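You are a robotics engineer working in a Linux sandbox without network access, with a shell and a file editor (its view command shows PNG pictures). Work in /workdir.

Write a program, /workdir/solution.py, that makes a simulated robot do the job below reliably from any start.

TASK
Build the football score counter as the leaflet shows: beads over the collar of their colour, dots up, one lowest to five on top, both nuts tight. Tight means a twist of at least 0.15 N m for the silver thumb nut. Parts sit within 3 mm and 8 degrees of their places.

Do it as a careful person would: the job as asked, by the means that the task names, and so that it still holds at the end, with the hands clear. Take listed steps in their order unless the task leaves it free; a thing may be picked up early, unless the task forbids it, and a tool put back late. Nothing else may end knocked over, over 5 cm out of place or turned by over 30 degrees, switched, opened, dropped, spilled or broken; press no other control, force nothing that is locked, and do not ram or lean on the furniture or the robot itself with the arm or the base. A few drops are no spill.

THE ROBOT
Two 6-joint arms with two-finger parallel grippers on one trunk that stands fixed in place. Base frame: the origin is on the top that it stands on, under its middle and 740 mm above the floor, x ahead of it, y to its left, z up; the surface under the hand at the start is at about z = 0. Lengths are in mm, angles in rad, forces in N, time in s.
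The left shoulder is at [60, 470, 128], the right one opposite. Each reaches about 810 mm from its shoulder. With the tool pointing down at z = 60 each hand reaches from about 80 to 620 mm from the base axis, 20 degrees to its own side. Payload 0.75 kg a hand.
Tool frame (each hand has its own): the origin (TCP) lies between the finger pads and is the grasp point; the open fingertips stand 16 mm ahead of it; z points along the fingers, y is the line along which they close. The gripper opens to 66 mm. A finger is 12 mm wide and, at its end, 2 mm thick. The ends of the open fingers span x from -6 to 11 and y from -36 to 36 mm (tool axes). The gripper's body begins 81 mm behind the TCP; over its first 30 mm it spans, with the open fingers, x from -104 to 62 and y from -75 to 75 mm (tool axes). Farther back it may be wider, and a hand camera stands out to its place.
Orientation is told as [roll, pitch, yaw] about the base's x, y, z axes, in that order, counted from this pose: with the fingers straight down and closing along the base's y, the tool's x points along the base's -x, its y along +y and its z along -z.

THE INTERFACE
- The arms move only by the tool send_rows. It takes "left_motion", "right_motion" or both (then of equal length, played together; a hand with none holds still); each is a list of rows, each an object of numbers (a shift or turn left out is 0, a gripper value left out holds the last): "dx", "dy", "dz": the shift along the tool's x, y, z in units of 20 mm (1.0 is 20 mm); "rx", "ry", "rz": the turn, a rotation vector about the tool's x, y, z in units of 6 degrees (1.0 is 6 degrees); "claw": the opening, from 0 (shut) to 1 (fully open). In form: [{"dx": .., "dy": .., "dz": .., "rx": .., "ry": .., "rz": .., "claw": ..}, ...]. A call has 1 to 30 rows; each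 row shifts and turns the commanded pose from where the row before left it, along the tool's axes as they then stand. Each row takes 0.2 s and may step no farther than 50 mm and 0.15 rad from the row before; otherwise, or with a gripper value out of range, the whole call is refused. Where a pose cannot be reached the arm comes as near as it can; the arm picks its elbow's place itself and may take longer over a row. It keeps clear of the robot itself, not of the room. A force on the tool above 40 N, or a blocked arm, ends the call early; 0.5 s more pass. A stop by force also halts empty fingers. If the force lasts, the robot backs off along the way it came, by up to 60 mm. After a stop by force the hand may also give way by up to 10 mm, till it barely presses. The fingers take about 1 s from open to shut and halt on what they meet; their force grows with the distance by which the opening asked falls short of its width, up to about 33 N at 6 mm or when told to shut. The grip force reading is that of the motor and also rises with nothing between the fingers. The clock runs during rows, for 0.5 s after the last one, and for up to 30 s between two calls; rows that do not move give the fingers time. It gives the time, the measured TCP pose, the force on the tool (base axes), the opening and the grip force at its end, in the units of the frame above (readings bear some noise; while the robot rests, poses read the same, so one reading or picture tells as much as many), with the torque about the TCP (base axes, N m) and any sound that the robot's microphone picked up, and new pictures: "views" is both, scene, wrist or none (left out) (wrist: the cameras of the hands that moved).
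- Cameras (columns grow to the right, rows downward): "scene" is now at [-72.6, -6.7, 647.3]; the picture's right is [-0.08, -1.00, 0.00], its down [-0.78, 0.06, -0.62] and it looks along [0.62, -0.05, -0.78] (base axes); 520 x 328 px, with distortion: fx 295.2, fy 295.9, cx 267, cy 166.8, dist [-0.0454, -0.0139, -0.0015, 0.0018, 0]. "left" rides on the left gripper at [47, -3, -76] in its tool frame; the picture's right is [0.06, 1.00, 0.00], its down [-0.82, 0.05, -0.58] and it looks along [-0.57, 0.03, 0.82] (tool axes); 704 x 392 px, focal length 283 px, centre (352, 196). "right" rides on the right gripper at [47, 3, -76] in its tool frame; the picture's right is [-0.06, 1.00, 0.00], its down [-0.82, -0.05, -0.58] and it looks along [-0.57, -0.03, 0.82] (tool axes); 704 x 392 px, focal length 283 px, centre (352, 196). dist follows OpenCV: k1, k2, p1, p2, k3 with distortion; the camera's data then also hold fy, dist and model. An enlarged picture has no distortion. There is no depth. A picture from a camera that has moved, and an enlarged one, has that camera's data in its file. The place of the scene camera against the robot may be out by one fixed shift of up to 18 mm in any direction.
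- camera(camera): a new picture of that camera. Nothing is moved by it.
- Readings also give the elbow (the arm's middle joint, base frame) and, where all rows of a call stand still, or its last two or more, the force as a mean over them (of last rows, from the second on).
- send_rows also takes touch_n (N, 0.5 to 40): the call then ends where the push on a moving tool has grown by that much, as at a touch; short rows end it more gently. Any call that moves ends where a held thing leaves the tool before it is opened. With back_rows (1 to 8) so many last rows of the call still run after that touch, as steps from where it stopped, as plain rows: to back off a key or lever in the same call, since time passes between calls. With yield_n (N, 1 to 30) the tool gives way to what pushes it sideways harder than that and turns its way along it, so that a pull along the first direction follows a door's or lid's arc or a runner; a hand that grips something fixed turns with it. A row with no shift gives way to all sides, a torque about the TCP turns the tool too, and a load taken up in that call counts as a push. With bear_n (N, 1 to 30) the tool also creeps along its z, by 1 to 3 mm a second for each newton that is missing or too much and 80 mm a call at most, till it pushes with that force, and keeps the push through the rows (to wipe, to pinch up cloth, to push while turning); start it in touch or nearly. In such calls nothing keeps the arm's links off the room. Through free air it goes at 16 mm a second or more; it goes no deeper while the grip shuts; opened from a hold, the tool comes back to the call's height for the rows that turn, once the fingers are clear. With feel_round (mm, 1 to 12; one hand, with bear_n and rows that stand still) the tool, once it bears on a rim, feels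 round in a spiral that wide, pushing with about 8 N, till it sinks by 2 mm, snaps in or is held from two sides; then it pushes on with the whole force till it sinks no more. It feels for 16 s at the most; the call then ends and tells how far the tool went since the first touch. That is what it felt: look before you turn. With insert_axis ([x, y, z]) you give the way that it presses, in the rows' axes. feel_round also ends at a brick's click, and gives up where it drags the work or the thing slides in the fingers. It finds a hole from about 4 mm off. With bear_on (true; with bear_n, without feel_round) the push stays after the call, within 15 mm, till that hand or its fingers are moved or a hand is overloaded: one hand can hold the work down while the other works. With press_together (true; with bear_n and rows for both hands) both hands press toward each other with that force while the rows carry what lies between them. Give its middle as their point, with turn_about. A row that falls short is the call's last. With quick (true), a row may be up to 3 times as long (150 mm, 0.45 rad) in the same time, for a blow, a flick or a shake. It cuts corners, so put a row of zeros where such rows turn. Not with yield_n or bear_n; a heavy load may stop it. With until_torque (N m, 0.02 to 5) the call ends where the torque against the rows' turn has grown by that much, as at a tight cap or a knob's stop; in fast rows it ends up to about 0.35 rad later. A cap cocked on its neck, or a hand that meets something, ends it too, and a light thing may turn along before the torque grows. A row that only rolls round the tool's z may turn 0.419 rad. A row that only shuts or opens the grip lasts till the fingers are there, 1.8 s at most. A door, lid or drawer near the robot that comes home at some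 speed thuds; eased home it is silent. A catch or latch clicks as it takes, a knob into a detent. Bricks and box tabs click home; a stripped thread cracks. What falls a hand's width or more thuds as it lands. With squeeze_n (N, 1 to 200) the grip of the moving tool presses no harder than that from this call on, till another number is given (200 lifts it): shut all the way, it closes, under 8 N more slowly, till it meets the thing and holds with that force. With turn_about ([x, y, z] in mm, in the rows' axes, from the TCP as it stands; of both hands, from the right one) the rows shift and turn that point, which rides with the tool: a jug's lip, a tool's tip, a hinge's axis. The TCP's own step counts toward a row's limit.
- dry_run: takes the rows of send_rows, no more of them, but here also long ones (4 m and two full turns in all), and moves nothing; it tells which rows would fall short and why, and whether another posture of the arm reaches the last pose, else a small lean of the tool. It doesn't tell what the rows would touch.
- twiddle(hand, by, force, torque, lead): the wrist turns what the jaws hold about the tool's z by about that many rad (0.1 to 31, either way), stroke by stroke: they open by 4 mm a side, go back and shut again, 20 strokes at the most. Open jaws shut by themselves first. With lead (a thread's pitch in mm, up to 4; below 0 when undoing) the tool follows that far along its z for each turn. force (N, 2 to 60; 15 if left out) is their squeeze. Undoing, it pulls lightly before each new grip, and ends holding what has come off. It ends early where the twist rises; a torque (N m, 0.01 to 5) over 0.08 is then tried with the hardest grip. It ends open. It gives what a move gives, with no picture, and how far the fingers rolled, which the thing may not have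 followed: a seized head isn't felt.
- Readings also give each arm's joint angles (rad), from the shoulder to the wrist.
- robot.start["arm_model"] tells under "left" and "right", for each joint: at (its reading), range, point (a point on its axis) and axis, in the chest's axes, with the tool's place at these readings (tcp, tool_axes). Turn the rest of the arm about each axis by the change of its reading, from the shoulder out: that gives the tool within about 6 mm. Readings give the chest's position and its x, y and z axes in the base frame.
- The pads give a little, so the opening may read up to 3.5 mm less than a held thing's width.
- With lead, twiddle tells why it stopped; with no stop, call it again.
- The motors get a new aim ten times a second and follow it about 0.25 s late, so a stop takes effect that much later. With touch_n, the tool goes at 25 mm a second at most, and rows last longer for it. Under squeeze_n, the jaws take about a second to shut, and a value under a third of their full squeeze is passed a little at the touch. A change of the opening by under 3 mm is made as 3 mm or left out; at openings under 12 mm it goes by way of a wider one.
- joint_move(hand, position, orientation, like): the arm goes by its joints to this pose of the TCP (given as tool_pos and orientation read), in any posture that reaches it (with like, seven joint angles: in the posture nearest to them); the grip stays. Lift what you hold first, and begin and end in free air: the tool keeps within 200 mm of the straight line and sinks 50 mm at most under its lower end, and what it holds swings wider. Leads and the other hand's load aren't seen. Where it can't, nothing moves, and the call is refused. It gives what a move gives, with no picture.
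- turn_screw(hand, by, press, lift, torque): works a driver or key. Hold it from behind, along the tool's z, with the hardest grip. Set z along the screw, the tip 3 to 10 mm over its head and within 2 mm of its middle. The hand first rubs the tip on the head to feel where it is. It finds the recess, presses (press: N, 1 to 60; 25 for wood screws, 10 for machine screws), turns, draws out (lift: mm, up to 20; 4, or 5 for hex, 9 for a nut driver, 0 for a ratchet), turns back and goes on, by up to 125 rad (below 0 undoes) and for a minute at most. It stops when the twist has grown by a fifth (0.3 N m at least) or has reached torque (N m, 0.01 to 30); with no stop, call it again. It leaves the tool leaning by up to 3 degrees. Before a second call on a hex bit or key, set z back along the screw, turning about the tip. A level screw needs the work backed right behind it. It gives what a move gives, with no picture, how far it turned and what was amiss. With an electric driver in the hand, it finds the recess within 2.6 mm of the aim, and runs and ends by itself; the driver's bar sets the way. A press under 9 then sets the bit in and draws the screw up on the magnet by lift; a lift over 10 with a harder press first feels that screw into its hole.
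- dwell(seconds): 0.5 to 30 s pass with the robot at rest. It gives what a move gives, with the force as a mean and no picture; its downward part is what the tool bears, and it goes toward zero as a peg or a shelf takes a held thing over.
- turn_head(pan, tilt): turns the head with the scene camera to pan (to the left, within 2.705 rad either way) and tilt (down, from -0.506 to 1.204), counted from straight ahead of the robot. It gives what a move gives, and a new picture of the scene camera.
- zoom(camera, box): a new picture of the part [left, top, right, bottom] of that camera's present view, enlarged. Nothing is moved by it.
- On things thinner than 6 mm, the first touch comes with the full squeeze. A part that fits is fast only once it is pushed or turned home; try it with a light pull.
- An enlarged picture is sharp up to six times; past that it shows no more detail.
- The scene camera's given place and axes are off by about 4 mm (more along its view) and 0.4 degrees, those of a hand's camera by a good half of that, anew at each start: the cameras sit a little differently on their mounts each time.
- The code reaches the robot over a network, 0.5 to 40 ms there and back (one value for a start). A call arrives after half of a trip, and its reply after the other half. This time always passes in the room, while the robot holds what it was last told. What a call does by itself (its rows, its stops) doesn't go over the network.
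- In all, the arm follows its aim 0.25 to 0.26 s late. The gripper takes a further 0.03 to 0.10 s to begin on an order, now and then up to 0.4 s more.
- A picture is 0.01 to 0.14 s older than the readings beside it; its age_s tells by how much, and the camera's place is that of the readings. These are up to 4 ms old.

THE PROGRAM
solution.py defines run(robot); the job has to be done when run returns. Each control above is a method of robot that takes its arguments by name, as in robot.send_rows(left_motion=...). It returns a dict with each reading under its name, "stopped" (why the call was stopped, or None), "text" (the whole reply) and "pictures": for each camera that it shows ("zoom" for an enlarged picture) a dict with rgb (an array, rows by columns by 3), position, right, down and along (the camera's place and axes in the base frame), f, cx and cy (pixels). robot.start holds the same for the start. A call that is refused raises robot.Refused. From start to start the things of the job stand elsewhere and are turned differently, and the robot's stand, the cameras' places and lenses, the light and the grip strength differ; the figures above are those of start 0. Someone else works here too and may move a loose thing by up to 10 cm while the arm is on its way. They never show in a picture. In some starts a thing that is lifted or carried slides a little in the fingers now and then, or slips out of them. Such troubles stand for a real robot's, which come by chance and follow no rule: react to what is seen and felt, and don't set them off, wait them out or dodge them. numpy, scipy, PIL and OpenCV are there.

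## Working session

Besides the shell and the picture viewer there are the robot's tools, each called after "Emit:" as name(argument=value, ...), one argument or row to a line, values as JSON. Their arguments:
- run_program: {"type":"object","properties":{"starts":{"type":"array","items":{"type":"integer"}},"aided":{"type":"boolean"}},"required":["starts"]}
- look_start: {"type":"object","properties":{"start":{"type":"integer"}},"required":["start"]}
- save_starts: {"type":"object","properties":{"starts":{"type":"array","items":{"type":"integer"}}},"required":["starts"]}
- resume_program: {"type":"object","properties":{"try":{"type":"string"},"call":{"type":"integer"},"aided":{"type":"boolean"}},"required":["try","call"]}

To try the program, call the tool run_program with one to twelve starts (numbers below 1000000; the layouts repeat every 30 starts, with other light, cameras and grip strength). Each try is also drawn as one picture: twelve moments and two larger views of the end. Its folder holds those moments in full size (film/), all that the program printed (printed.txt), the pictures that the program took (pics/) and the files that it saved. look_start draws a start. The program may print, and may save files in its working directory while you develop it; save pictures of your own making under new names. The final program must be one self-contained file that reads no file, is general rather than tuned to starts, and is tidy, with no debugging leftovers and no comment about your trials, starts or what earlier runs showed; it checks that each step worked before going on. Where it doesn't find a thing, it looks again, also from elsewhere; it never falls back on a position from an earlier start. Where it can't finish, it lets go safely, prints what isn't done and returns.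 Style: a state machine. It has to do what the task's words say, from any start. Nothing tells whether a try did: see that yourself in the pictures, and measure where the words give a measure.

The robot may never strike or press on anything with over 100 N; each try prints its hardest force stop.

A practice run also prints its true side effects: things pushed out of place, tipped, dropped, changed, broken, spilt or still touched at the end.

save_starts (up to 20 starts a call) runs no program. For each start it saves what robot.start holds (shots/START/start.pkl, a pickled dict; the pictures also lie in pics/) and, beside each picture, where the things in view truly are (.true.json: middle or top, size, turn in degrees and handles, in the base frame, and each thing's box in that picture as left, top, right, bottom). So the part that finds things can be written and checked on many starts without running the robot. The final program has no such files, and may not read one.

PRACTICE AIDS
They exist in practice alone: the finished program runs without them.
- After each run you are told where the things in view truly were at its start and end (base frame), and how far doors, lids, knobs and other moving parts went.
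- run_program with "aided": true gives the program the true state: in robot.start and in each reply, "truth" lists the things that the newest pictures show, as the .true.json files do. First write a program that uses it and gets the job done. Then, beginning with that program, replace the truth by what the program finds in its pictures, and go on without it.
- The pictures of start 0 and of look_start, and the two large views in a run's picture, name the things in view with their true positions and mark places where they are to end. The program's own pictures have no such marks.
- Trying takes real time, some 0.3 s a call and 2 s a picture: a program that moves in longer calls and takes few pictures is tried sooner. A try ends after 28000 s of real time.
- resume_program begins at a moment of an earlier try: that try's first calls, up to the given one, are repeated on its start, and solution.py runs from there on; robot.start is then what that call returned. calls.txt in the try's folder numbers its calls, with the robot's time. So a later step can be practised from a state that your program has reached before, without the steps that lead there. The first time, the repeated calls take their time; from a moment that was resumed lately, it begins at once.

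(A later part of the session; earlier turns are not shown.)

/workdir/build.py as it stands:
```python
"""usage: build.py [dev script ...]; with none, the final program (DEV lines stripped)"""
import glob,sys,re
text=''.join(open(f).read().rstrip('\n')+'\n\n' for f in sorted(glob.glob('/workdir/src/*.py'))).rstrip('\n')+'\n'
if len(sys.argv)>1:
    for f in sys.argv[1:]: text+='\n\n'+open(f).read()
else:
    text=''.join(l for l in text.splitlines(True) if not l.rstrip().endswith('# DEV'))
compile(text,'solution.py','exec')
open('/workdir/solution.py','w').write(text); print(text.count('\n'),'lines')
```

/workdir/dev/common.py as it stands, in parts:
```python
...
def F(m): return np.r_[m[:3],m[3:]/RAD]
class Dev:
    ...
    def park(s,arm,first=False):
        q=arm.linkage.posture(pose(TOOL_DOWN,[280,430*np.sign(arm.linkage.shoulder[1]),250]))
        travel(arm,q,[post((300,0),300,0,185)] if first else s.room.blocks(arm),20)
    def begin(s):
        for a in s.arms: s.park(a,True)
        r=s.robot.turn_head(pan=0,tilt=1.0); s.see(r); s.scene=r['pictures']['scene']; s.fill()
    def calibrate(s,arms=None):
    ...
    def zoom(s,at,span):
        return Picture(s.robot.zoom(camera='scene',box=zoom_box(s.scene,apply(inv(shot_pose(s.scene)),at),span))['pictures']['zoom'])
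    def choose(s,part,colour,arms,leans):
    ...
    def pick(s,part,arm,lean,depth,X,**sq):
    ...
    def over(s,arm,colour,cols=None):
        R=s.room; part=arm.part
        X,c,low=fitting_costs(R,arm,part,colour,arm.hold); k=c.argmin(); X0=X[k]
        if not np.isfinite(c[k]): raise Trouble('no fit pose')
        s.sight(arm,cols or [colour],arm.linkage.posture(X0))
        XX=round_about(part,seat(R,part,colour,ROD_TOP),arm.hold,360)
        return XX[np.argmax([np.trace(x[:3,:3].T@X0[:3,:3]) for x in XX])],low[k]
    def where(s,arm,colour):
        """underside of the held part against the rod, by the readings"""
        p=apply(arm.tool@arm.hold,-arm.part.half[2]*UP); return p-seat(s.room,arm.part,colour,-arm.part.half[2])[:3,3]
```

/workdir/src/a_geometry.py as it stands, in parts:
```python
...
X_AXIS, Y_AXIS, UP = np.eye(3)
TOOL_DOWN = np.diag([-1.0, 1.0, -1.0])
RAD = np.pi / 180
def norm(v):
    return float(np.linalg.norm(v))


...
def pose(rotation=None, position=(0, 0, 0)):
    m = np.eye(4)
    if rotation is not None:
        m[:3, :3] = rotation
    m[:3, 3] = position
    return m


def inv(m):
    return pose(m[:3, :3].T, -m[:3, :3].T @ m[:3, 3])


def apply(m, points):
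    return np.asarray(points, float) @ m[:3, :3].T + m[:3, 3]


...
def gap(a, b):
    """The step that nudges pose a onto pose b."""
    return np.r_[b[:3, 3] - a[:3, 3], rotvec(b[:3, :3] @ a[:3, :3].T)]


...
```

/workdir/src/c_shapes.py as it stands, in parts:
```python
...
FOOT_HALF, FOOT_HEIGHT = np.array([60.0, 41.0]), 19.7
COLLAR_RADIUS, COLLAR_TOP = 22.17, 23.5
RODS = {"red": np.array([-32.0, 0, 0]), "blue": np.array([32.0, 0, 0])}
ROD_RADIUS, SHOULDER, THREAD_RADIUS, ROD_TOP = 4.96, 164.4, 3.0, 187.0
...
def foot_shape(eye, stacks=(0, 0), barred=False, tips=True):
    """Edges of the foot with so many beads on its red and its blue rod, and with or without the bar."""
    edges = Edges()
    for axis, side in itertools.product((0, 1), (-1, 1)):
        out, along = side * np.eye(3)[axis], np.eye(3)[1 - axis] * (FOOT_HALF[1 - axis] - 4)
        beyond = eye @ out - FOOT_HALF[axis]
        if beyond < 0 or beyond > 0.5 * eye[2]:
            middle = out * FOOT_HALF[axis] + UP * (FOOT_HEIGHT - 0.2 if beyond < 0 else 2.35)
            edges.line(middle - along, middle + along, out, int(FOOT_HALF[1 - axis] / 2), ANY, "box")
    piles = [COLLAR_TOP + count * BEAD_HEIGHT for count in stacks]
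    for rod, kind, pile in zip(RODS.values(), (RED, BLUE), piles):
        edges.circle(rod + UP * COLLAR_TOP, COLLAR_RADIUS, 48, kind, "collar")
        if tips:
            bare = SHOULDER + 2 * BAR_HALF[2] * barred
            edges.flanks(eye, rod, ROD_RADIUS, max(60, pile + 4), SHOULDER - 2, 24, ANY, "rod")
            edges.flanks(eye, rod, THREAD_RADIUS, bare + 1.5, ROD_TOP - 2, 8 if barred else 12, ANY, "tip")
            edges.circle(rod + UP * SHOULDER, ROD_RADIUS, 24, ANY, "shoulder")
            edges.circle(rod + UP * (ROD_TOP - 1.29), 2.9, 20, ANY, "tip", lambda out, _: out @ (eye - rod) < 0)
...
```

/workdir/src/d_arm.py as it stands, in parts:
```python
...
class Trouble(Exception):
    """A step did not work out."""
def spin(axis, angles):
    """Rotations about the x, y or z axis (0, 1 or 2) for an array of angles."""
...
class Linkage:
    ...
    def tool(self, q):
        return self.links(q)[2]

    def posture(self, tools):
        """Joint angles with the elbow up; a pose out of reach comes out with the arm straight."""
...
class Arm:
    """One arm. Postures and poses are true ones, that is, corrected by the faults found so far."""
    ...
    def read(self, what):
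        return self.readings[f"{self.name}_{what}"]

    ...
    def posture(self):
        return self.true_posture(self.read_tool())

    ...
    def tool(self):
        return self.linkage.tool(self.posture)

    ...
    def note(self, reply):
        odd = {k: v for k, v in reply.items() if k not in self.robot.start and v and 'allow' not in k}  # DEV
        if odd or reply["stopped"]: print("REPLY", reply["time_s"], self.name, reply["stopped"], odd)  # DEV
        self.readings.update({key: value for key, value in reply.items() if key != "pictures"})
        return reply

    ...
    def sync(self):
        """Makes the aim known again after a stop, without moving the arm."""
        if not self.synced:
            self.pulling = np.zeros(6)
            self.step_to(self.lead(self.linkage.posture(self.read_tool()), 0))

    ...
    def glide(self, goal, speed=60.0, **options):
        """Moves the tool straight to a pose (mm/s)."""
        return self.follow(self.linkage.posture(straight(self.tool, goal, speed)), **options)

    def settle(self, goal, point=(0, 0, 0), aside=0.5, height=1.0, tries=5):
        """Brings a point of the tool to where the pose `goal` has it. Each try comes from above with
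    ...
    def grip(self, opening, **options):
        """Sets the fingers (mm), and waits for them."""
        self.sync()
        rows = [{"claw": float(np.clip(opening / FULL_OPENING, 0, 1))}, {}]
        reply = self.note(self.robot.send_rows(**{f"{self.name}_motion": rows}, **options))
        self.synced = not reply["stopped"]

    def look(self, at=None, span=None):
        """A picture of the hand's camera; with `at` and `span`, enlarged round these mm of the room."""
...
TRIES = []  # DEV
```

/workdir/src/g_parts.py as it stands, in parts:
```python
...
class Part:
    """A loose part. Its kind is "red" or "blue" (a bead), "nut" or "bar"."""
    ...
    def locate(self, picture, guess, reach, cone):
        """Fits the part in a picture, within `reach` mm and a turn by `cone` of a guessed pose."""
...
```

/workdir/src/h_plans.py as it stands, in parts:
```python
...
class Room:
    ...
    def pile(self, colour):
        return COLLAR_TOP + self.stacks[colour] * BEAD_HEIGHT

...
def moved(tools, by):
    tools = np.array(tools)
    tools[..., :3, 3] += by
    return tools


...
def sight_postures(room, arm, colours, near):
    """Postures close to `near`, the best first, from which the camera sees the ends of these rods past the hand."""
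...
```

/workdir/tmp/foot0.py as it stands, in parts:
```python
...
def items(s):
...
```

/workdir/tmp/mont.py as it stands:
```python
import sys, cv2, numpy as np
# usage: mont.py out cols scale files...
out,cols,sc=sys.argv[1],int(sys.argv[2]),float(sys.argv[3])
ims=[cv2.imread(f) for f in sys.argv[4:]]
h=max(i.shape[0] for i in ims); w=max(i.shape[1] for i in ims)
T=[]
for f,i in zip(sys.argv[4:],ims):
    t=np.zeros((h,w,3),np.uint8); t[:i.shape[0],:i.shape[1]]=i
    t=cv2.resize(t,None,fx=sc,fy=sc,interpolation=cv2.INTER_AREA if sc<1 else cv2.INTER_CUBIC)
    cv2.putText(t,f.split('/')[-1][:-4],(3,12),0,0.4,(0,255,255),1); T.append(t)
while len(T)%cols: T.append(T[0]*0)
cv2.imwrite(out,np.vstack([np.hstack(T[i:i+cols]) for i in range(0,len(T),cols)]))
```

```bash
cd /workdir
sed -i "s/if k not in self.robot.start and v and 'allow' not in k}/if k not in self.robot.start and v and 'allow' not in k and 'mean' not in k}/" src/d_arm.py
sed -i 's/^COLLAR_RADIUS, COLLAR_TOP = 22.17, 23.5/COLLAR_RADIUS, COLLAR_TOP, PILE_BASE = 22.17, 23.5, 25.0/; s/piles = \[COLLAR_TOP + count/piles = [PILE_BASE + count/' src/c_shapes.py
sed -i 's/return COLLAR_TOP + self.stacks/return PILE_BASE + self.stacks/' src/h_plans.py
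cat > dev/exp5.py <<'E'
def bar(d):
    R=d.room; part=[p for p in R.parts if p.kind=='bar'][0]
    arm,lean,depth,X=d.choose(part,'red',d.arms,(0,15,-15,30)); d.pick(part,arm,lean,depth,X)
    X,low=d.over(arm,'red',list(RODS)); log=[]
    at=lambda z:moved(X,UP*(z-ROD_TOP))
    arm.glide(at(ROD_TOP+12)); log.append(d.where(arm,'red'))
    arm.settle(at(ROD_TOP+3),arm.hold[:3,3]); log.append(d.where(arm,'red')); print('  settle',TRIES[-1],F(gap(arm.tool,at(ROD_TOP+3))))
    for z in(178,SHOULDER-1):
        r=arm.glide(at(z),20); log.append(d.where(arm,'red'))
        if r: print(r)
        if log[-1][2]>z+6: print('STALL',arm.read('wrist_force')); break
    print('  down',*log); arm.look()
    arm.grip(part.width+12); arm.part=None; R.barred=True; arm.look()
    arm.glide(at(ROD_TOP+25)); d.park(arm); d.zoom(R.foot[:3,3]+90*UP,200); print('  t',round(d.rd['time_s']))
def nut(d,tq):
    R=d.room; best=None
    for part in[p for p in R.parts if p.kind=='nut' and p.tilt<10]:
        for colour in RODS:
            if colour in R.nuts: continue
            try: best=best or (part,colour,d.choose(part,colour,d.arms,(0,)))
            except Trouble: pass
    if not best: raise Trouble('no nut')
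    part,colour,(arm,lean,depth,X)=best; d.pick(part,arm,lean,depth,X)
    X,low=d.over(arm,colour); log=[]
    at=lambda z:moved(X,UP*(z-ROD_TOP))
    arm.glide(at(ROD_TOP+12)); log.append(d.where(arm,colour))
    arm.settle(at(ROD_TOP+2),apply(arm.hold,-9.5*UP)); log.append(d.where(arm,colour))
    r=arm.glide(at(ROD_TOP-4),10); log.append(d.where(arm,colour)); print('  down',*log,TRIES[-1],arm.read('wrist_force'),arm.posture)
    arm.look((arm.tool@arm.hold)[:3,3],70)
    for k in range(5):
        r=arm.note(d.robot.twiddle(hand=arm.name,by=20 if k else 6.3,lead=1.0,torque=tq)); arm.synced=False
        lines=[l for l in r['text'].splitlines() if not l.startswith(('left_','right_','chest','head','time'))]
        print('  TW',round(r['time_s']),d.where(arm,colour),'J6 %.2f open %.1f'%(arm.posture[5],arm.opening),' | '.join(lines)[:400])
        arm.look((arm.tool@arm.hold)[:3,3],70)
        if 'twist' in r['text']: break
    arm.part=None; R.nuts.append(colour); arm.glide(moved(arm.tool,35*UP)); d.park(arm); d.zoom(R.foot[:3,3]+90*UP,200)
def run(robot):
    d=Dev(robot); d.begin(); d.calibrate(); s=int(os.getcwd().split('start')[-1])
    try:
        bar(d); nut(d,.25)
    except Trouble as e: print('TROUBLE',e); return
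E
python build.py dev/common.py dev/exp5.py
```

```text
1406 lines
```

Emit:
run_program(
  starts=[63,64,65],
  aided=true,
)

```text
start 63: the program ran to its end; ended at 69 s after 29 calls; force stops 0; side effects: none; picture: runs/023_start63/film.png
truly, at the start (base frame, mm): score counter foot middle [305.0, 89.0, 94.0], turned -88.0 degrees; red number one bead middle [186.0, 194.0, 17.0], turned 21.0 degrees; red number two bead middle [197.0, 376.0, 17.0], turned -166.0 degrees; red number three bead middle [307.0, 323.0, 17.0], turned -19.0 degrees; red number four bead middle [366.0, 198.0, 17.0], turned 51.0 degrees; red number five bead middle [206.0, 251.0, 17.0], turned -139.0 degrees; blue number one bead middle [177.0, -253.0, 17.0], turned -21.0 degrees; blue number two bead middle [301.0, -184.0, 17.0], turned 67.0 degrees; blue number three bead middle [212.0, -184.0, 17.0], turned 54.0 degrees; blue number four bead middle [316.0, -109.0, 17.0], turned -10.0 degrees; blue number five bead middle [361.0, -182.0, 17.0], turned 171.0 degrees; counter end bar middle [382.0, 297.0, 15.0], turned 90.0 degrees; silver thumb nut middle [435.0, 229.0, 10.0], turned 106.0 degrees; silver thumb nut middle [351.0, -59.0, 18.0], turned 115.0 degrees; blue bead board middle [273.0, -155.0, 4.0], turned -95.0 degrees; red bead board middle [280.0, 280.0, 8.0], turned -90.0 degrees
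truly, at the end (base frame, mm): score counter foot middle [305.0, 89.0, 94.0], turned -88.0 degrees; red number one bead middle [186.0, 194.0, 17.0], turned 21.0 degrees; red number two bead middle [197.0, 376.0, 17.0], turned -166.0 degrees; red number three bead middle [307.0, 323.0, 17.0], turned -19.0 degrees; red number four bead middle [366.0, 198.0, 17.0], turned 51.0 degrees; red number five bead middle [206.0, 251.0, 17.0], turned -139.0 degrees; blue number one bead middle [177.0, -253.0, 17.0], turned -21.0 degrees; blue number two bead middle [301.0, -184.0, 17.0], turned 67.0 degrees; blue number three bead middle [212.0, -184.0, 17.0], turned 54.0 degrees; blue number four bead middle [316.0, -109.0, 17.0], turned -10.0 degrees; blue number five bead middle [361.0, -182.0, 17.0], turned 171.0 degrees; counter end bar middle [382.0, 297.0, 15.0], turned 90.0 degrees; silver thumb nut middle [435.0, 229.0, 10.0], turned 106.0 degrees; silver thumb nut middle [351.0, -59.0, 18.0], turned 115.0 degrees; table football ball middle [299.0, -347.0, 22.0], turned 92.0 degrees; small ball dish middle [299.0, -347.0, 10.0], turned -88.0 degrees
cal [0.2 0.5 0.7 1.  0.6 0.9 0.6 1.1 1.1 0.5] 68
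TROUBLE no grasp

start 64: the program ran to its end; ended at 280 s after 85 calls; force stops 1, the hardest at 40 N; side effects: score nut blue is still touched; picture: runs/023_start64/film.png
truly, at the start (base frame, mm): score counter foot middle [255.0, -45.0, 94.0], turned -99.0 degrees; red number one bead middle [235.0, 116.0, 17.0], turned -147.0 degrees; red number two bead middle [232.0, 289.0, 17.0], turned -144.0 degrees; red number three bead middle [351.0, 64.0, 15.0], turned 112.0 degrees; red number four bead middle [424.0, 254.0, 9.0], turned 58.0 degrees; red number five bead middle [202.0, 211.0, 17.0], turned 41.0 degrees; blue number one bead middle [237.0, -210.0, 17.0], turned 151.0 degrees; blue number two bead middle [310.0, -177.0, 17.0], turned -21.0 degrees; blue number three bead middle [249.0, -358.0, 14.0], turned -13.0 degrees; blue number four bead middle [377.0, -343.0, 17.0], turned 81.0 degrees; blue number five bead middle [378.0, -223.0, 17.0], turned 175.0 degrees; counter end bar middle [379.0, 166.0, 18.0], turned -167.0 degrees; silver thumb nut middle [409.0, 91.0, 10.0], turned 58.0 degrees; silver thumb nut middle [342.0, -283.0, 18.0], turned -164.0 degrees; blue bead board middle [293.0, -239.0, 4.0], turned -88.0 degrees; table football ball middle [405.0, -459.0, 22.0], turned 91.0 degrees
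truly, at the end (base frame, mm): score counter foot middle [331.0, -156.0, 114.0], turned -85.0 degrees; red number one bead middle [235.0, 116.0, 17.0], turned -147.0 degrees; red number two bead middle [232.0, 289.0, 17.0], turned -144.0 degrees; red number three bead middle [351.0, 64.0, 15.0], turned 111.0 degrees; red number four bead middle [424.0, 254.0, 9.0], turned 58.0 degrees; red number five bead middle [202.0, 211.0, 17.0], turned 41.0 degrees; blue number one bead middle [248.0, -248.0, 17.0], turned 149.0 degrees; blue number two bead middle [322.0, -217.0, 17.0], turned -23.0 degrees; blue number three bead middle [255.0, -397.0, 14.0], turned -14.0 degrees; blue number four bead middle [383.0, -384.0, 17.0], turned 79.0 degrees; blue number five bead middle [388.0, -264.0, 17.0], turned 173.0 degrees; counter end bar middle [348.0, -193.0, 181.0], turned 95.0 degrees; silver thumb nut middle [409.0, 91.0, 10.0], turned 58.0 degrees; silver thumb nut middle [349.0, -175.0, 216.0], turned -86.0 degrees; red-striped towel middle [346.0, 421.0, 20.0], its own corners [[441.0, 498.0, 2.0], [374.0, 413.0, 1.0], [283.0, 343.0, 1.0], [299.0, 530.0, 1.0]], 24% lying open; score counter leaflet middle [551.0, -127.0, 133.0], turned -88.0 degrees
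 open 35.2 35.2 f33 
  hold [-0.1 -0.1 11.2] moved [-1.5 -0.6  0.1] axis [-14.6  -0.2] q0.68
  hold [-0.1 -0.1 11.3] moved [-0.   0.   0.1] axis [-14.5   0. ] q0.59
  foot [-0.6 -0.6 -0.4] [-0.7 -0.6 -0.4] sup [(0.81, 50), (0.0, 0)]
  settle 3 [ 0.5  0.2  0.  -0.  -0.  -0.2]
  down [  0.8   0.  201.6] [ -0.5  -0.2 190. ] [  0.3   0.5 178.9] [  1.    0.4 165.7]
  t 100
a thumb nut right lean 0 d9 q0.76 miss [-0.8  0.  -1.2] [-0.3  0.8 -1.3] [-0.2  1.  -0.2] open 26.2 26.2 f33 
  hold [-0.4  0.2 12.1] moved [-0.1 -0.7 -0.4] axis [0.1 0.1] q0.52
  hold [-0.5  0.2 12.3] moved [-0.1  0.   0.1] axis [0.3 0.1] q0.63
  foot [ 0.7  0.1 -0.1] sup [(0.75, 42), (0.9, 41)]
  down [ -0.2  -0.5 199. ] [  0.2  -0.1 188.8] [ -0.1   0.7 184.1] 2 [8.9, 18.0, 5.0] [ 1.2  0.5  0.9 -0.   1.7  0.1]
REPLY 164.5 right the arm has no room for the strokes {'fingers rolled': 6.004, 'strokes': 6}
  TW 164 [  0.2  -0.4 179.6] J6 2.89 open 26.4 fingers rolled: 6.004 | strokes: 6 | stopped: the arm has no room for the strokes
REPLY 190.9 right the arm has no room for the strokes {'fingers rolled': 0.052, 'strokes': 3}
  TW 191 [  0.    0.1 180.9] J6 3.04 open 27.1 fingers rolled: 0.052 | strokes: 3 | stopped: the arm has no room for the strokes
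REPLY 220.2 right the arm has no room for the strokes {'fingers rolled': 0.227, 'strokes': 3}
  TW 220 [  0.4  -1.1 184.6] J6 2.68 open 26.6 fingers rolled: 0.227 | strokes: 3 | stopped: the arm has no room for the strokes
REPLY 247.9 right the arm has no room for the strokes {'fingers rolled': 0.052, 'strokes': 3}
  TW 248 [  0.3  -1.4 187.5] J6 2.55 open 27.1 fingers rolled: 0.052 | strokes: 3 | stopped: the arm has no room for the strokes
REPLY 275.3 right the arm has no room for the strokes {'fingers rolled': 0.052, 'strokes': 3}
  TW 275 [ -0.7  -0.6 183. ] J6 3.04 open 27.3 fingers rolled: 0.052 | strokes: 3 | stopped: the arm has no room for the strokes
REPLY 280.0 right stopped in row 10 (right hand): the force on the tool passed its limit at 40 N (the readings are from after the stop); the commanded pose is now the measured one {'stops so far': '1, the hardest at 40 N', 'stopped in row 10 (right hand)': 'the force on the tool passed its limit at 40 N (the readings are from after the stop); the commanded pose is now the measured one'}
TROUBLE the right arm was stopped on its way: stopped in row 10 (right hand): the force on the tool passed its limit at 40 N (the readings are from after the stop); the commanded pose is now the measured one

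start 65: the program ran to its end; ended at 66 s after 30 calls; force stops 0; side effects: none; picture: runs/023_start65/film.png
truly, at the start (base frame, mm): score counter foot middle [320.0, -90.0, 94.0], turned 162.0 degrees; red number one bead middle [279.0, 44.0, 17.0], turned -63.0 degrees; red number two bead middle [244.0, 222.0, 17.0], turned 28.0 degrees; red number three bead middle [328.0, 148.0, 17.0], turned -135.0 degrees; red number four bead middle [335.0, 200.0, 17.0], turned -90.0 degrees; red number five bead middle [252.0, 126.0, 17.0], turned 101.0 degrees; blue number one bead middle [437.0, -213.0, 13.0], turned -71.0 degrees; blue number two bead middle [433.0, -270.0, 14.0], turned 1.0 degrees; blue number three bead middle [260.0, -258.0, 17.0], turned 150.0 degrees; blue number four bead middle [332.0, -241.0, 17.0], turned 87.0 degrees; blue number five bead middle [327.0, -312.0, 17.0], turned 13.0 degrees; counter end bar middle [444.0, 205.0, 16.0], turned -132.0 degrees; silver thumb nut middle [387.0, 111.0, 18.0], turned -122.0 degrees; silver thumb nut middle [271.0, -345.0, 18.0], turned -167.0 degrees; red bead board middle [330.0, 130.0, 8.0], turned -90.0 degrees; score counter leaflet middle [601.0, -101.0, 133.0], turned -96.0 degrees
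truly, at the end (base frame, mm): score counter foot middle [320.0, -90.0, 94.0], turned 162.0 degrees; red number one bead middle [279.0, 44.0, 17.0], turned -63.0 degrees; red number two bead middle [244.0, 222.0, 17.0], turned 28.0 degrees; red number three bead middle [328.0, 148.0, 17.0], turned -135.0 degrees; red number four bead middle [335.0, 200.0, 17.0], turned -90.0 degrees; red number five bead middle [252.0, 126.0, 17.0], turned 101.0 degrees; blue number one bead middle [437.0, -213.0, 13.0], turned -71.0 degrees; blue number two bead middle [433.0, -270.0, 14.0], turned 1.0 degrees; blue number three bead middle [260.0, -258.0, 17.0], turned 150.0 degrees; blue number four bead middle [332.0, -241.0, 17.0], turned 87.0 degrees; blue number five bead middle [327.0, -312.0, 17.0], turned 13.0 degrees; counter end bar middle [444.0, 205.0, 16.0], turned -132.0 degrees; silver thumb nut middle [387.0, 111.0, 18.0], turned -122.0 degrees; silver thumb nut middle [271.0, -345.0, 18.0], turned -167.0 degrees; table football ball middle [412.0, -490.0, 22.0], turned 75.0 degrees; red-striped towel middle [396.0, 371.0, 20.0], its own corners [[491.0, 448.0, 2.0], [424.0, 363.0, 1.0], [333.0, 293.0, 1.0], [349.0, 480.0, 1.0]], 24% lying open
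cal [1.4 1.4 2.1 1.  1.3 0.9 0.4 0.6 0.4 0.8] 66
TROUBLE no grasp
```

```bash
cd /workdir && tail -22 runs/023_start64/calls.txt | cut -c1-260; ls runs/023_start64/pics/*.png | tail -12; ls runs/023_start64 runs/023_start64/film; python - <<'E'
import pickle
s=pickle.load(open('/workdir/shots/0/start.pkl','rb')); print(s['arm_model']['right']['range'])
E
python tmp/mont.py tmp/m.png 4 .55 $(ls runs/023_start64/pics/*.png | tail -16)
```

```text
64 111.8 s zoom
65 111.9 s camera
66 113.9 s send_rows
67 114.7 s joint_move
68 115.5 s joint_move
69 116.2 s joint_move
70 117.0 s joint_move
71 118.5 s send_rows
72 118.5 s zoom
73 164.5 s twiddle
74 164.5 s zoom
75 190.9 s twiddle
76 190.9 s zoom
77 220.2 s twiddle
78 220.2 s zoom
79 247.9 s twiddle
80 247.9 s zoom
81 275.3 s twiddle
82 275.3 s zoom
83 276.1 s joint_move
84 277.6 s send_rows
85 280.0 s send_rows
runs/023_start64/pics/063_left.png
runs/023_start64/pics/067_zoom.png
runs/023_start64/pics/069_zoom.png
runs/023_start64/pics/075_zoom.png
runs/023_start64/pics/078_zoom.png
runs/023_start64/pics/079_right.png
runs/023_start64/pics/087_zoom.png
runs/023_start64/pics/090_zoom.png
runs/023_start64/pics/093_zoom.png
runs/023_start64/pics/096_zoom.png
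runs/023_start64/pics/099_zoom.png
runs/023_start64/pics/102_zoom.png
runs/023_start64:
calls.txt
film
film.png
pics
printed.txt
solution.py

runs/023_start64/film:
00_0s.png
01_8s.png
02_27s.png
03_45s.png
04_66s.png
05_77s.png
06_91s.png
07_106s.png
08_119s.png
09_191s.png
10_248s.png
11_280s.png
[[-3.05433, 3.05433], [-1.81514, 1.22173], [0.0, 0.0], [0.03491, 3.10669], [-3.05433, 3.05433], [-1.8326, 2.19911], [-3.05433, 3.05433]]
```

View /workdir/tmp/m.png

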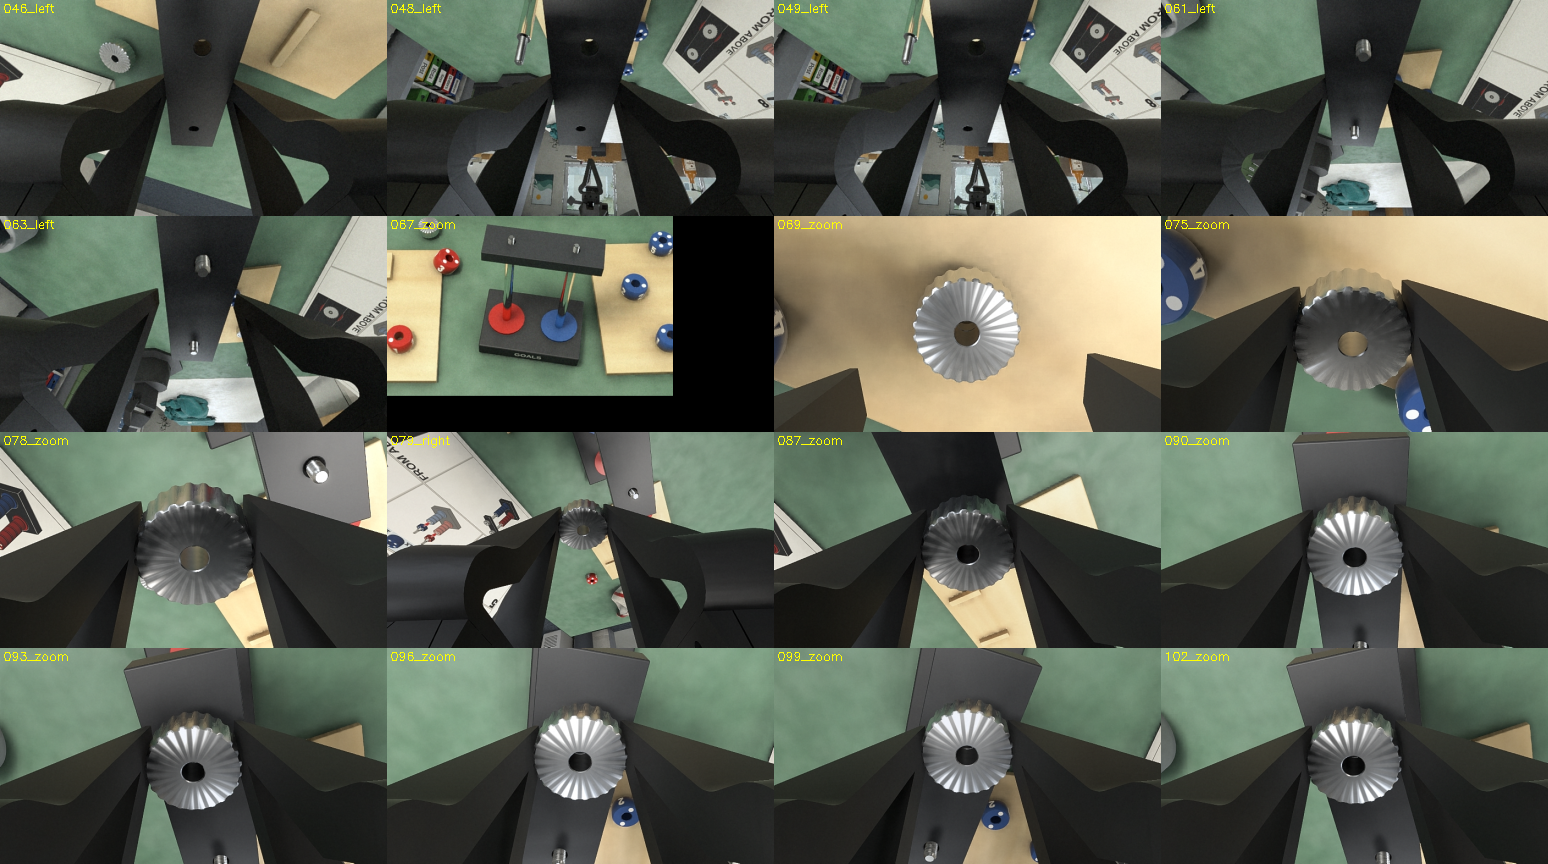

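```bash
cd /workdir && cat > dev/exp6.py <<'E'
def run(robot):
    first=dict(robot.start); base=pickle.load(open('/workdir/shots/4/start.pkl','rb'))
    rd={k:v for k,v in first.items() if k!='pictures'}
    r=robot.camera(camera='right'); st=dict(base); st.update(rd); st['pictures']=r['pictures']
    class P:
        start=st
        def __getattr__(s,k): return getattr(robot,k)
    arm=Arm(P(),'right',rd); nut=Part('nut',None); H=pose(TOOL_DOWN,[-.5,.2,12.3])
    def rows(n,**k): return [dict(k) for _ in range(n)]
    def send(R,**o):
        r=robot.send_rows(right_motion=R,**o); arm.note(r); return r
    def look(tag):
        nonlocal H
        g=arm.tool@H; pic=arm.look(g[:3,3],70); f=nut.locate(pic,g,7,.2); H=inv(pic.tool)@f.pose
        T={t['name']:t for t in robot.camera(camera='scene').get('truth',[])}; ft=T.get('score counter foot',{})
        print(tag,'t%.0f J6 %.2f'%(rd['time_s'],arm.posture[5]),'tool',arm.tool[:3,3],'H',H[:3,3],'nut z %.2f'%f.pose[2,3],'tq',arm.read('torque')[2],'op',arm.opening,ft.get('centre'),ft.get('yaw'),ft.get('tilt'))
    def roll(a,step=.4,**o):
        n=int(np.ceil(abs(a)/step)); return send(rows(n,rz=a/n/(6*RAD)),**o)
    look('0'); roll(2.6-arm.posture[5]); look('1')
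    for k in range(12):
        send([{'claw':37/66},{}]); roll(-2.6-arm.posture[5]); send([{'claw':0},{}],squeeze_n=15)
        r=roll(2.6-arm.posture[5],.3,until_torque=.12); look('s')
        if r['stopped']: break
    send([{'claw':37/66},{}]); roll(-1-arm.posture[5]); send([{'claw':0},{}],squeeze_n=200)
    for k in range(4):
        r=roll(.25,.05); look('tight')
    send([{'claw':45/66},{}]); look('end')
E
python build.py dev/common.py dev/exp6.py
```

```text
1392 lines
```

Emit:
resume_program(
  try="023_start64",
  call=71,
  aided=true,
)

```text
start 64: the program ran to its end; ended at 251 s after 90 calls; force stops 0; side effects: none; picture: runs/024_start64/film.png
truly, at the start (base frame, mm): score counter foot middle [255.0, -45.0, 94.0], turned -99.0 degrees; red number one bead middle [235.0, 116.0, 17.0], turned -147.0 degrees; red number two bead middle [232.0, 289.0, 17.0], turned -144.0 degrees; red number three bead middle [351.0, 64.0, 15.0], turned 112.0 degrees; red number four bead middle [424.0, 254.0, 9.0], turned 58.0 degrees; red number five bead middle [202.0, 211.0, 17.0], turned 41.0 degrees; blue number one bead middle [237.0, -210.0, 17.0], turned 151.0 degrees; blue number two bead middle [310.0, -177.0, 17.0], turned -21.0 degrees; blue number three bead middle [249.0, -358.0, 14.0], turned -13.0 degrees; blue number four bead middle [377.0, -343.0, 17.0], turned 81.0 degrees; blue number five bead middle [378.0, -223.0, 17.0], turned 175.0 degrees; counter end bar middle [379.0, 166.0, 18.0], turned -167.0 degrees; silver thumb nut middle [409.0, 91.0, 10.0], turned 58.0 degrees; silver thumb nut middle [342.0, -283.0, 18.0], turned -164.0 degrees; blue bead board middle [293.0, -239.0, 4.0], turned -88.0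 degrees; table football ball middle [405.0, -459.0, 22.0], turned 91.0 degrees
truly, at the end (base frame, mm): score counter foot middle [254.0, -42.0, 94.0], turned -97.0 degrees; red number one bead middle [235.0, 116.0, 17.0], turned -147.0 degrees; red number two bead middle [232.0, 289.0, 17.0], turned -144.0 degrees; red number three bead middle [351.0, 64.0, 15.0], turned 111.0 degrees; red number four bead middle [424.0, 254.0, 9.0], turned 58.0 degrees; red number five bead middle [202.0, 211.0, 17.0], turned 41.0 degrees; blue number one bead middle [237.0, -210.0, 17.0], turned 151.0 degrees; blue number two bead middle [310.0, -177.0, 17.0], turned -21.0 degrees; blue number three bead middle [249.0, -358.0, 14.0], turned -13.0 degrees; blue number four bead middle [377.0, -343.0, 17.0], turned 81.0 degrees; blue number five bead middle [378.0, -223.0, 17.0], turned 175.0 degrees; counter end bar middle [254.0, -43.0, 172.0], turned 83.0 degrees; silver thumb nut middle [409.0, 91.0, 10.0], turned 58.0 degrees; silver thumb nut middle [257.0, -11.0, 189.0], turned 148.0 degrees; red-striped towel middle [346.0, 421.0, 20.0], its own corners [[441.0, 498.0, 2.0], [374.0, 413.0, 1.0], [283.0, 343.0, 1.0], [299.0, 530.0, 1.0]], 24% lying open; red bead board middle [280.0, 180.0, 8.0], turned -90.0 degrees
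0 t118 J6 0.07 tool [255.4  -7.4 192.1] H [0.3 1.8 8.3] nut z 183.80 tq -0.04 op 26.0 [255.0, -45.0, 94.0] -99.0 0
1 t121 J6 2.58 tool [255.4  -7.  192.4] H [0.2 1.8 8.4] nut z 184.07 tq 0.02 op 26.0 [255.0, -45.0, 94.0] -99.0 0
s t131 J6 2.59 tool [253.8  -8.9 194.2] H [ 3.   1.8 10.7] nut z 183.37 tq 0.03 op 26.6 [254.0, -44.0, 94.0] -98.0 0
s t142 J6 2.59 tool [254.   -7.4 196.8] H [ 2.6  1.8 14.2] nut z 182.28 tq 0.0 op 26.4 [254.0, -43.0, 94.0] -98.0 0
s t153 J6 2.59 tool [254.1  -8.7 197.5] H [ 3.   1.9 15.5] nut z 181.88 tq 0.03 op 26.4 [254.0, -44.0, 94.0] -98.0 0
s t163 J6 2.59 tool [253.7  -8.1 199.2] H [ 2.8  1.8 18. ] nut z 180.68 tq 0.04 op 26.6 [254.0, -43.0, 94.0] -98.0 0
s t175 J6 2.59 tool [253.9  -8.3 200.2] H [ 3.5  1.8 20.2] nut z 179.85 tq 0.04 op 26.4 [254.0, -43.0, 94.0] -97.0 0
s t185 J6 2.59 tool [252.8  -8.2 199.9] H [ 3.8  1.8 20.8] nut z 179.21 tq 0.04 op 26.4 [253.0, -43.0, 94.0] -97.0 0
s t196 J6 2.59 tool [254.8  -9.  202.5] H [ 2.8 -0.7 20.8] nut z 181.45 tq 0.01 op 0.0 [253.0, -43.0, 94.0] -97.0 0
s t208 J6 2.59 tool [254.   -9.6 204.9] H [ 5.5  1.1 26.1] nut z 178.98 tq 0.03 op 0.0 [253.0, -43.0, 94.0] -97.0 0
s t219 J6 2.59 tool [253.7  -9.4 204.1] H [ 5.2  1.2 25.2] nut z 179.22 tq 0.01 op 0.0 [253.0, -43.0, 94.0] -97.0 0
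s t231 J6 2.59 tool [253.7  -8.5 204.6] H [ 2.1  1.8 23.2] nut z 181.37 tq 0.01 op 0.0 [253.0, -43.0, 94.0] -97.0 0
REPLY 238.8 right stopped in row 3 (right hand): the held thing left the tool; the commanded pose is now the measured one {'stopped in row 3 (right hand)': 'the held thing left the tool; the commanded pose is now the measured one'}
s t239 J6 -1.91 tool [253.3  -9.9 202.6] H [ 7.1  5.6 16.7] nut z 185.67 tq 0.01 op 0.0 [254.0, -42.0, 94.0] -97.0 0
tight t244 J6 -0.76 tool [252.9 -10.  203.6] H [11.1  5.2 19.9] nut z 183.15 tq 0.0 op 0.0 [254.0, -42.0, 94.0] -97.0 0
tight t246 J6 -0.50 tool [252.7  -9.7 203.1] H [16.3  5.6 17.2] nut z 185.35 tq 0.01 op 0.0 [254.0, -42.0, 94.0] -97.0 0
tight t248 J6 -0.25 tool [252.8 -10.  203.1] H [15.7  3.6 17.8] nut z 184.88 tq 0.02 op 0.0 [254.0, -42.0, 94.0] -97.0 0
tight t249 J6 -0.01 tool [252.8 -10.6 203.9] H [17.2  1.7 16.8] nut z 186.50 tq 0.02 op 0.0 [254.0, -42.0, 94.0] -97.0 0
end t251 J6 -0.00 tool [253.   -9.7 203.5] H [16.4  2.7 13.7] nut z 189.28 tq 0.01 op 45.1 [254.0, -42.0, 94.0] -97.0 0
```

```bash
cd /workdir
cat > dev/exp6.py <<'E'
def run(robot):
    first=dict(robot.start); base=pickle.load(open('/workdir/shots/4/start.pkl','rb'))
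    rd={k:v for k,v in first.items() if k!='pictures'}
    r=robot.camera(camera='right'); st=dict(base); st.update(rd); st['pictures']=r['pictures']
    class P:
        start=st
        def __getattr__(s,k): return getattr(robot,k)
    arm=Arm(P(),'right',rd); nut=Part('nut',None); H=pose(TOOL_DOWN,[-.5,.2,12.3])
    def rows(n,**k): return [dict(k) for _ in range(n)]
    def send(R,**o):
        r=robot.send_rows(right_motion=R,**o); arm.note(r); return r
    def look(tag):
        T={t['name']:t for t in robot.camera(camera='scene').get('truth',[])}; ft=T.get('score counter foot',{})
        N=[t for t in robot.camera(camera='right').get('truth',[]) if 'nut' in t['name'] and t['centre'][2]>100]
        print(tag,'t%.0f J6 %.3f'%(rd['time_s'],arm.posture[5]),'d',arm.tool[:3,3]-X[:3,3],'tq',arm.read('torque')[2],'F',arm.read('wrist_force')[2],'op',arm.opening,ft.get('centre')[:2],ft.get('yaw'),[(t['centre'][2],t['yaw']) for t in N])
    def roll(a,step=.4,**o):
        n=int(np.ceil(abs(a)/step)); return send(rows(n,rz=a/n/(6*RAD)),**o)
    def back(to):
        send([{'claw':38/66},{}]); arm.synced=False; arm.sync(); roll(to-arm.posture[5]); arm.synced=False
        G=X@pose(spin(2,to-q6)); m=gap(arm.tool,G)
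        if norm(m[:2])>1 or abs(m[2])>1.5: arm.glide(G,20); arm.synced=False; arm.sync(); print('   fix',m[:3],gap(arm.tool,G)[:3])
    X=arm.tool; q6=arm.posture[5]; arm.sync(); roll(2.6-q6); look('1'); X=moved(X,-4*UP)
    for k in range(9):
        back(-2.6); send([{'claw':0},{}],squeeze_n=10)
        r=roll(2.6-arm.posture[5],.18,until_torque=.08); look('s')
        if r['stopped']: break
    back(-1); send([{'claw':0},{}],squeeze_n=200); look('grip')
    send(rows(5),bear_n=10,bear_on=True); look('bear')
    for k in range(5):
        r=roll(.5,.025,bear_n=10,until_torque=.15+.1*k); look('tight')
    send([{'claw':45/66},{}]); look('end')
E
python build.py dev/common.py dev/exp6.py
```

```text
1396 lines
```

Emit:
resume_program(
  try="023_start64",
  call=71,
  aided=true,
)

```text
start 64: the program ran to its end; ended at 271 s after 99 calls; force stops 0; side effects: score bar is still touched; score nut blue is still touched; picture: runs/025_start64/film.png
truly, at the start (base frame, mm): score counter foot middle [255.0, -45.0, 94.0], turned -99.0 degrees; red number one bead middle [235.0, 116.0, 17.0], turned -147.0 degrees; red number two bead middle [232.0, 289.0, 17.0], turned -144.0 degrees; red number three bead middle [351.0, 64.0, 15.0], turned 112.0 degrees; red number four bead middle [424.0, 254.0, 9.0], turned 58.0 degrees; red number five bead middle [202.0, 211.0, 17.0], turned 41.0 degrees; blue number one bead middle [237.0, -210.0, 17.0], turned 151.0 degrees; blue number two bead middle [310.0, -177.0, 17.0], turned -21.0 degrees; blue number three bead middle [249.0, -358.0, 14.0], turned -13.0 degrees; blue number four bead middle [377.0, -343.0, 17.0], turned 81.0 degrees; blue number five bead middle [378.0, -223.0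, 17.0], turned 175.0 degrees; counter end bar middle [379.0, 166.0, 18.0], turned -167.0 degrees; silver thumb nut middle [409.0, 91.0, 10.0], turned 58.0 degrees; silver thumb nut middle [342.0, -283.0, 18.0], turned -164.0 degrees; blue bead board middle [293.0, -239.0, 4.0], turned -88.0 degrees; table football ball middle [405.0, -459.0, 22.0], turned 91.0 degrees
truly, at the end (base frame, mm): score counter foot middle [245.0, -31.0, 95.0], turned -117.0 degrees; red number one bead middle [235.0, 116.0, 17.0], turned -147.0 degrees; red number two bead middle [232.0, 289.0, 17.0], turned -144.0 degrees; red number three bead middle [351.0, 64.0, 15.0], turned 111.0 degrees; red number four bead middle [424.0, 254.0, 9.0], turned 58.0 degrees; red number five bead middle [202.0, 211.0, 17.0], turned 41.0 degrees; blue number one bead middle [237.0, -210.0, 17.0], turned 151.0 degrees; blue number two bead middle [310.0, -177.0, 17.0], turned -21.0 degrees; blue number three bead middle [249.0, -358.0, 14.0], turned -13.0 degrees; blue number four bead middle [377.0, -343.0, 17.0], turned 81.0 degrees; blue number five bead middle [378.0, -223.0, 17.0], turned 175.0 degrees; counter end bar middle [248.0, -32.0, 173.0], turned 62.0 degrees; silver thumb nut middle [409.0, 91.0, 10.0], turned 58.0 degrees; silver thumb nut middle [262.0, -4.0, 189.0], turned 172.0 degrees; red-striped towel middle [346.0, 421.0, 20.0], its own corners [[441.0, 498.0, 2.0], [374.0, 413.0, 1.0], [283.0, 343.0, 1.0], [299.0, 530.0, 1.0]], 24% lying open; red bead board middle [280.0, 180.0, 8.0], turned -90.0 degrees
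1 -2.3]
s t169 J6 2.592 d [ 0.1 -0.3  1.1] tq 0.06 F -3.5 op 26.6 [255.0, -45.0] -99.0 [(192.0, -94.0)]
   fix [ 0.   1.1 -4.4] [ 0.  -0.6 -2.3]
s t190 J6 2.591 d [0.2 0.  2.6] tq 0.01 F 0.6 op 26.6 [255.0, -45.0] -99.0 [(191.0, -34.0)]
s t205 J6 2.595 d [ 0.  -0.8  2.9] tq 0.0 F 5.2 op 26.6 [255.0, -45.0] -99.0 [(190.0, 26.0)]
   fix [ 0.5  1.8 -2.9] [-1.  -0.9 -3. ]
s t222 J6 2.591 d [-0.8  0.5  2.9] tq 0.04 F -9.4 op 26.6 [255.0, -45.0] -99.0 [(190.0, 87.0)]
   fix [ 0.1  0.1 -3.5] [-0.6  0.4  1.1]
REPLY 237.8 right stopped in row 23 (right hand): the torque grew by the amount asked; the commanded pose is now the measured one {'stopped in row 23 (right hand)': 'the torque grew by the amount asked; the commanded pose is now the measured one'}
s t238 J6 1.357 d [-0.4  0.1 -0.7] tq -0.15 F 1.1 op 26.8 [255.0, -45.0] -99.0 [(189.0, -143.0)]
   fix [ 0.   1.  -0.1] [ 0.2  0.5 -5.1]
grip t245 J6 -1.005 d [ 0.2 -0.   4.5] tq 0.01 F 1.9 op 26.8 [255.0, -44.0] -99.0 [(188.0, -143.0)]
REPLY 246.5 right None {'right_still pressing with': 10}
bear t246 J6 -1.005 d [ 0.2 -0.4  4.4] tq 0.03 F 15.4 op 26.8 [255.0, -44.0] -99.0 [(188.0, -143.0)]
REPLY 247.7 right stopped in row 3 (right hand): the torque grew by the amount asked; the commanded pose is now the measured one {'stopped in row 3 (right hand)': 'the torque grew by the amount asked; the commanded pose is now the measured one'}
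tight t248 J6 -0.969 d [ 0.1 -0.4  4.3] tq -0.21 F 4.4 op 26.8 [255.0, -44.0] -99.0 [(188.0, -145.0)]
REPLY 254.6 right stopped in row 18 (right hand): the torque grew by the amount asked; the commanded pose is now the measured one {'stopped in row 18 (right hand)': 'the torque grew by the amount asked; the commanded pose is now the measured one'}
tight t255 J6 -0.567 d [-0.7 -0.3  1.8] tq -0.06 F 2.8 op 26.2 [255.0, -44.0] -99.0 [(188.0, -152.0)]
REPLY 258.6 right stopped in row 8 (right hand): the torque grew by the amount asked; the commanded pose is now the measured one {'stopped in row 8 (right hand)': 'the torque grew by the amount asked; the commanded pose is now the measured one'}
tight t259 J6 -0.416 d [-0.7 -0.8  1.8] tq -0.05 F 5.8 op 26.2 [255.0, -44.0] -99.0 [(188.0, -160.0)]
tight t266 J6 0.056 d [-4.2  1.2 -0.3] tq 0.41 F 13.8 op 26.6 [248.0, -38.0] -108.0 [(188.0, -175.0)]
tight t270 J6 0.564 d [-9.   5.5 -3. ] tq 0.22 F 22.2 op 25.5 [242.0, -30.0] -117.0 [(188.0, 172.0)]
end t271 J6 0.572 d [-9.1  9.3 -1. ] tq -0.08 F 15.4 op 43.1 [245.0, -31.0] -117.0 [(189.0, 172.0)]
```

```bash
cd /workdir && tail -34 runs/025_start64/calls.txt | head -16 | tr '\n' ';'; cat > dev/exp6.py <<'E'
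def run(robot):
    first=dict(robot.start); base=pickle.load(open('/workdir/shots/4/start.pkl','rb'))
    rd={k:v for k,v in first.items() if k!='pictures'}
    r=robot.camera(camera='right'); st=dict(base); st.update(rd); st['pictures']=r['pictures']
    class P:
        start=st
        def __getattr__(s,k): return getattr(robot,k)
    arm=Arm(P(),'right',rd)
    def rows(n,**k): return [dict(k) for _ in range(n)]
    def send(R,**o):
        r=robot.send_rows(right_motion=R,**o); arm.note(r); return r
    def look(tag):
        T=robot.camera(camera='scene').get('truth',[])+robot.camera(camera='right').get('truth',[]); ft=[t for t in T if t['name']=='score counter foot'][0]
        N=[t for t in T if 'nut' in t['name'] and t['centre'][2]>100]
        print(tag,'J6 %.3f'%(arm.posture[5]-q6),'d',arm.tool[:3,3]-X[:3,3],'tq',arm.read('torque')[2],'F',arm.read('wrist_force')[2],'op',arm.opening,ft.get('yaw'),N[-1]['yaw'])
    def roll(a,step=.4,**o):
        n=int(np.ceil(abs(a)/step)); return send(rows(n,rz=a/n/(6*RAD)),**o)
    X=arm.tool; q6=arm.posture[5]; look('0')
    for k in range(8): roll(.04,.02); look('free %d'%k)
    send(rows(4,dz=.2)); look('press'); send(rows(2,dz=.2)); look('press')
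    for k in range(12): roll(.04,.02); look('p %d'%k)
    send([{'claw':45/66},{}]); look('end')
E
python build.py dev/common.py dev/exp6.py
```

```text
137 231.7 s send_rows;138 237.8 s send_rows;139 237.8 s camera;140 237.8 s camera;141 239.0 s send_rows;142 239.7 s joint_move;143 241.5 s send_rows;144 242.2 s joint_move;145 243.1 s send_rows;146 243.9 s joint_move;147 245.0 s send_rows;148 245.0 s camera;149 245.0 s camera;150 246.5 s send_rows;151 246.5 s camera;152 246.5 s camera;1387 lines
```

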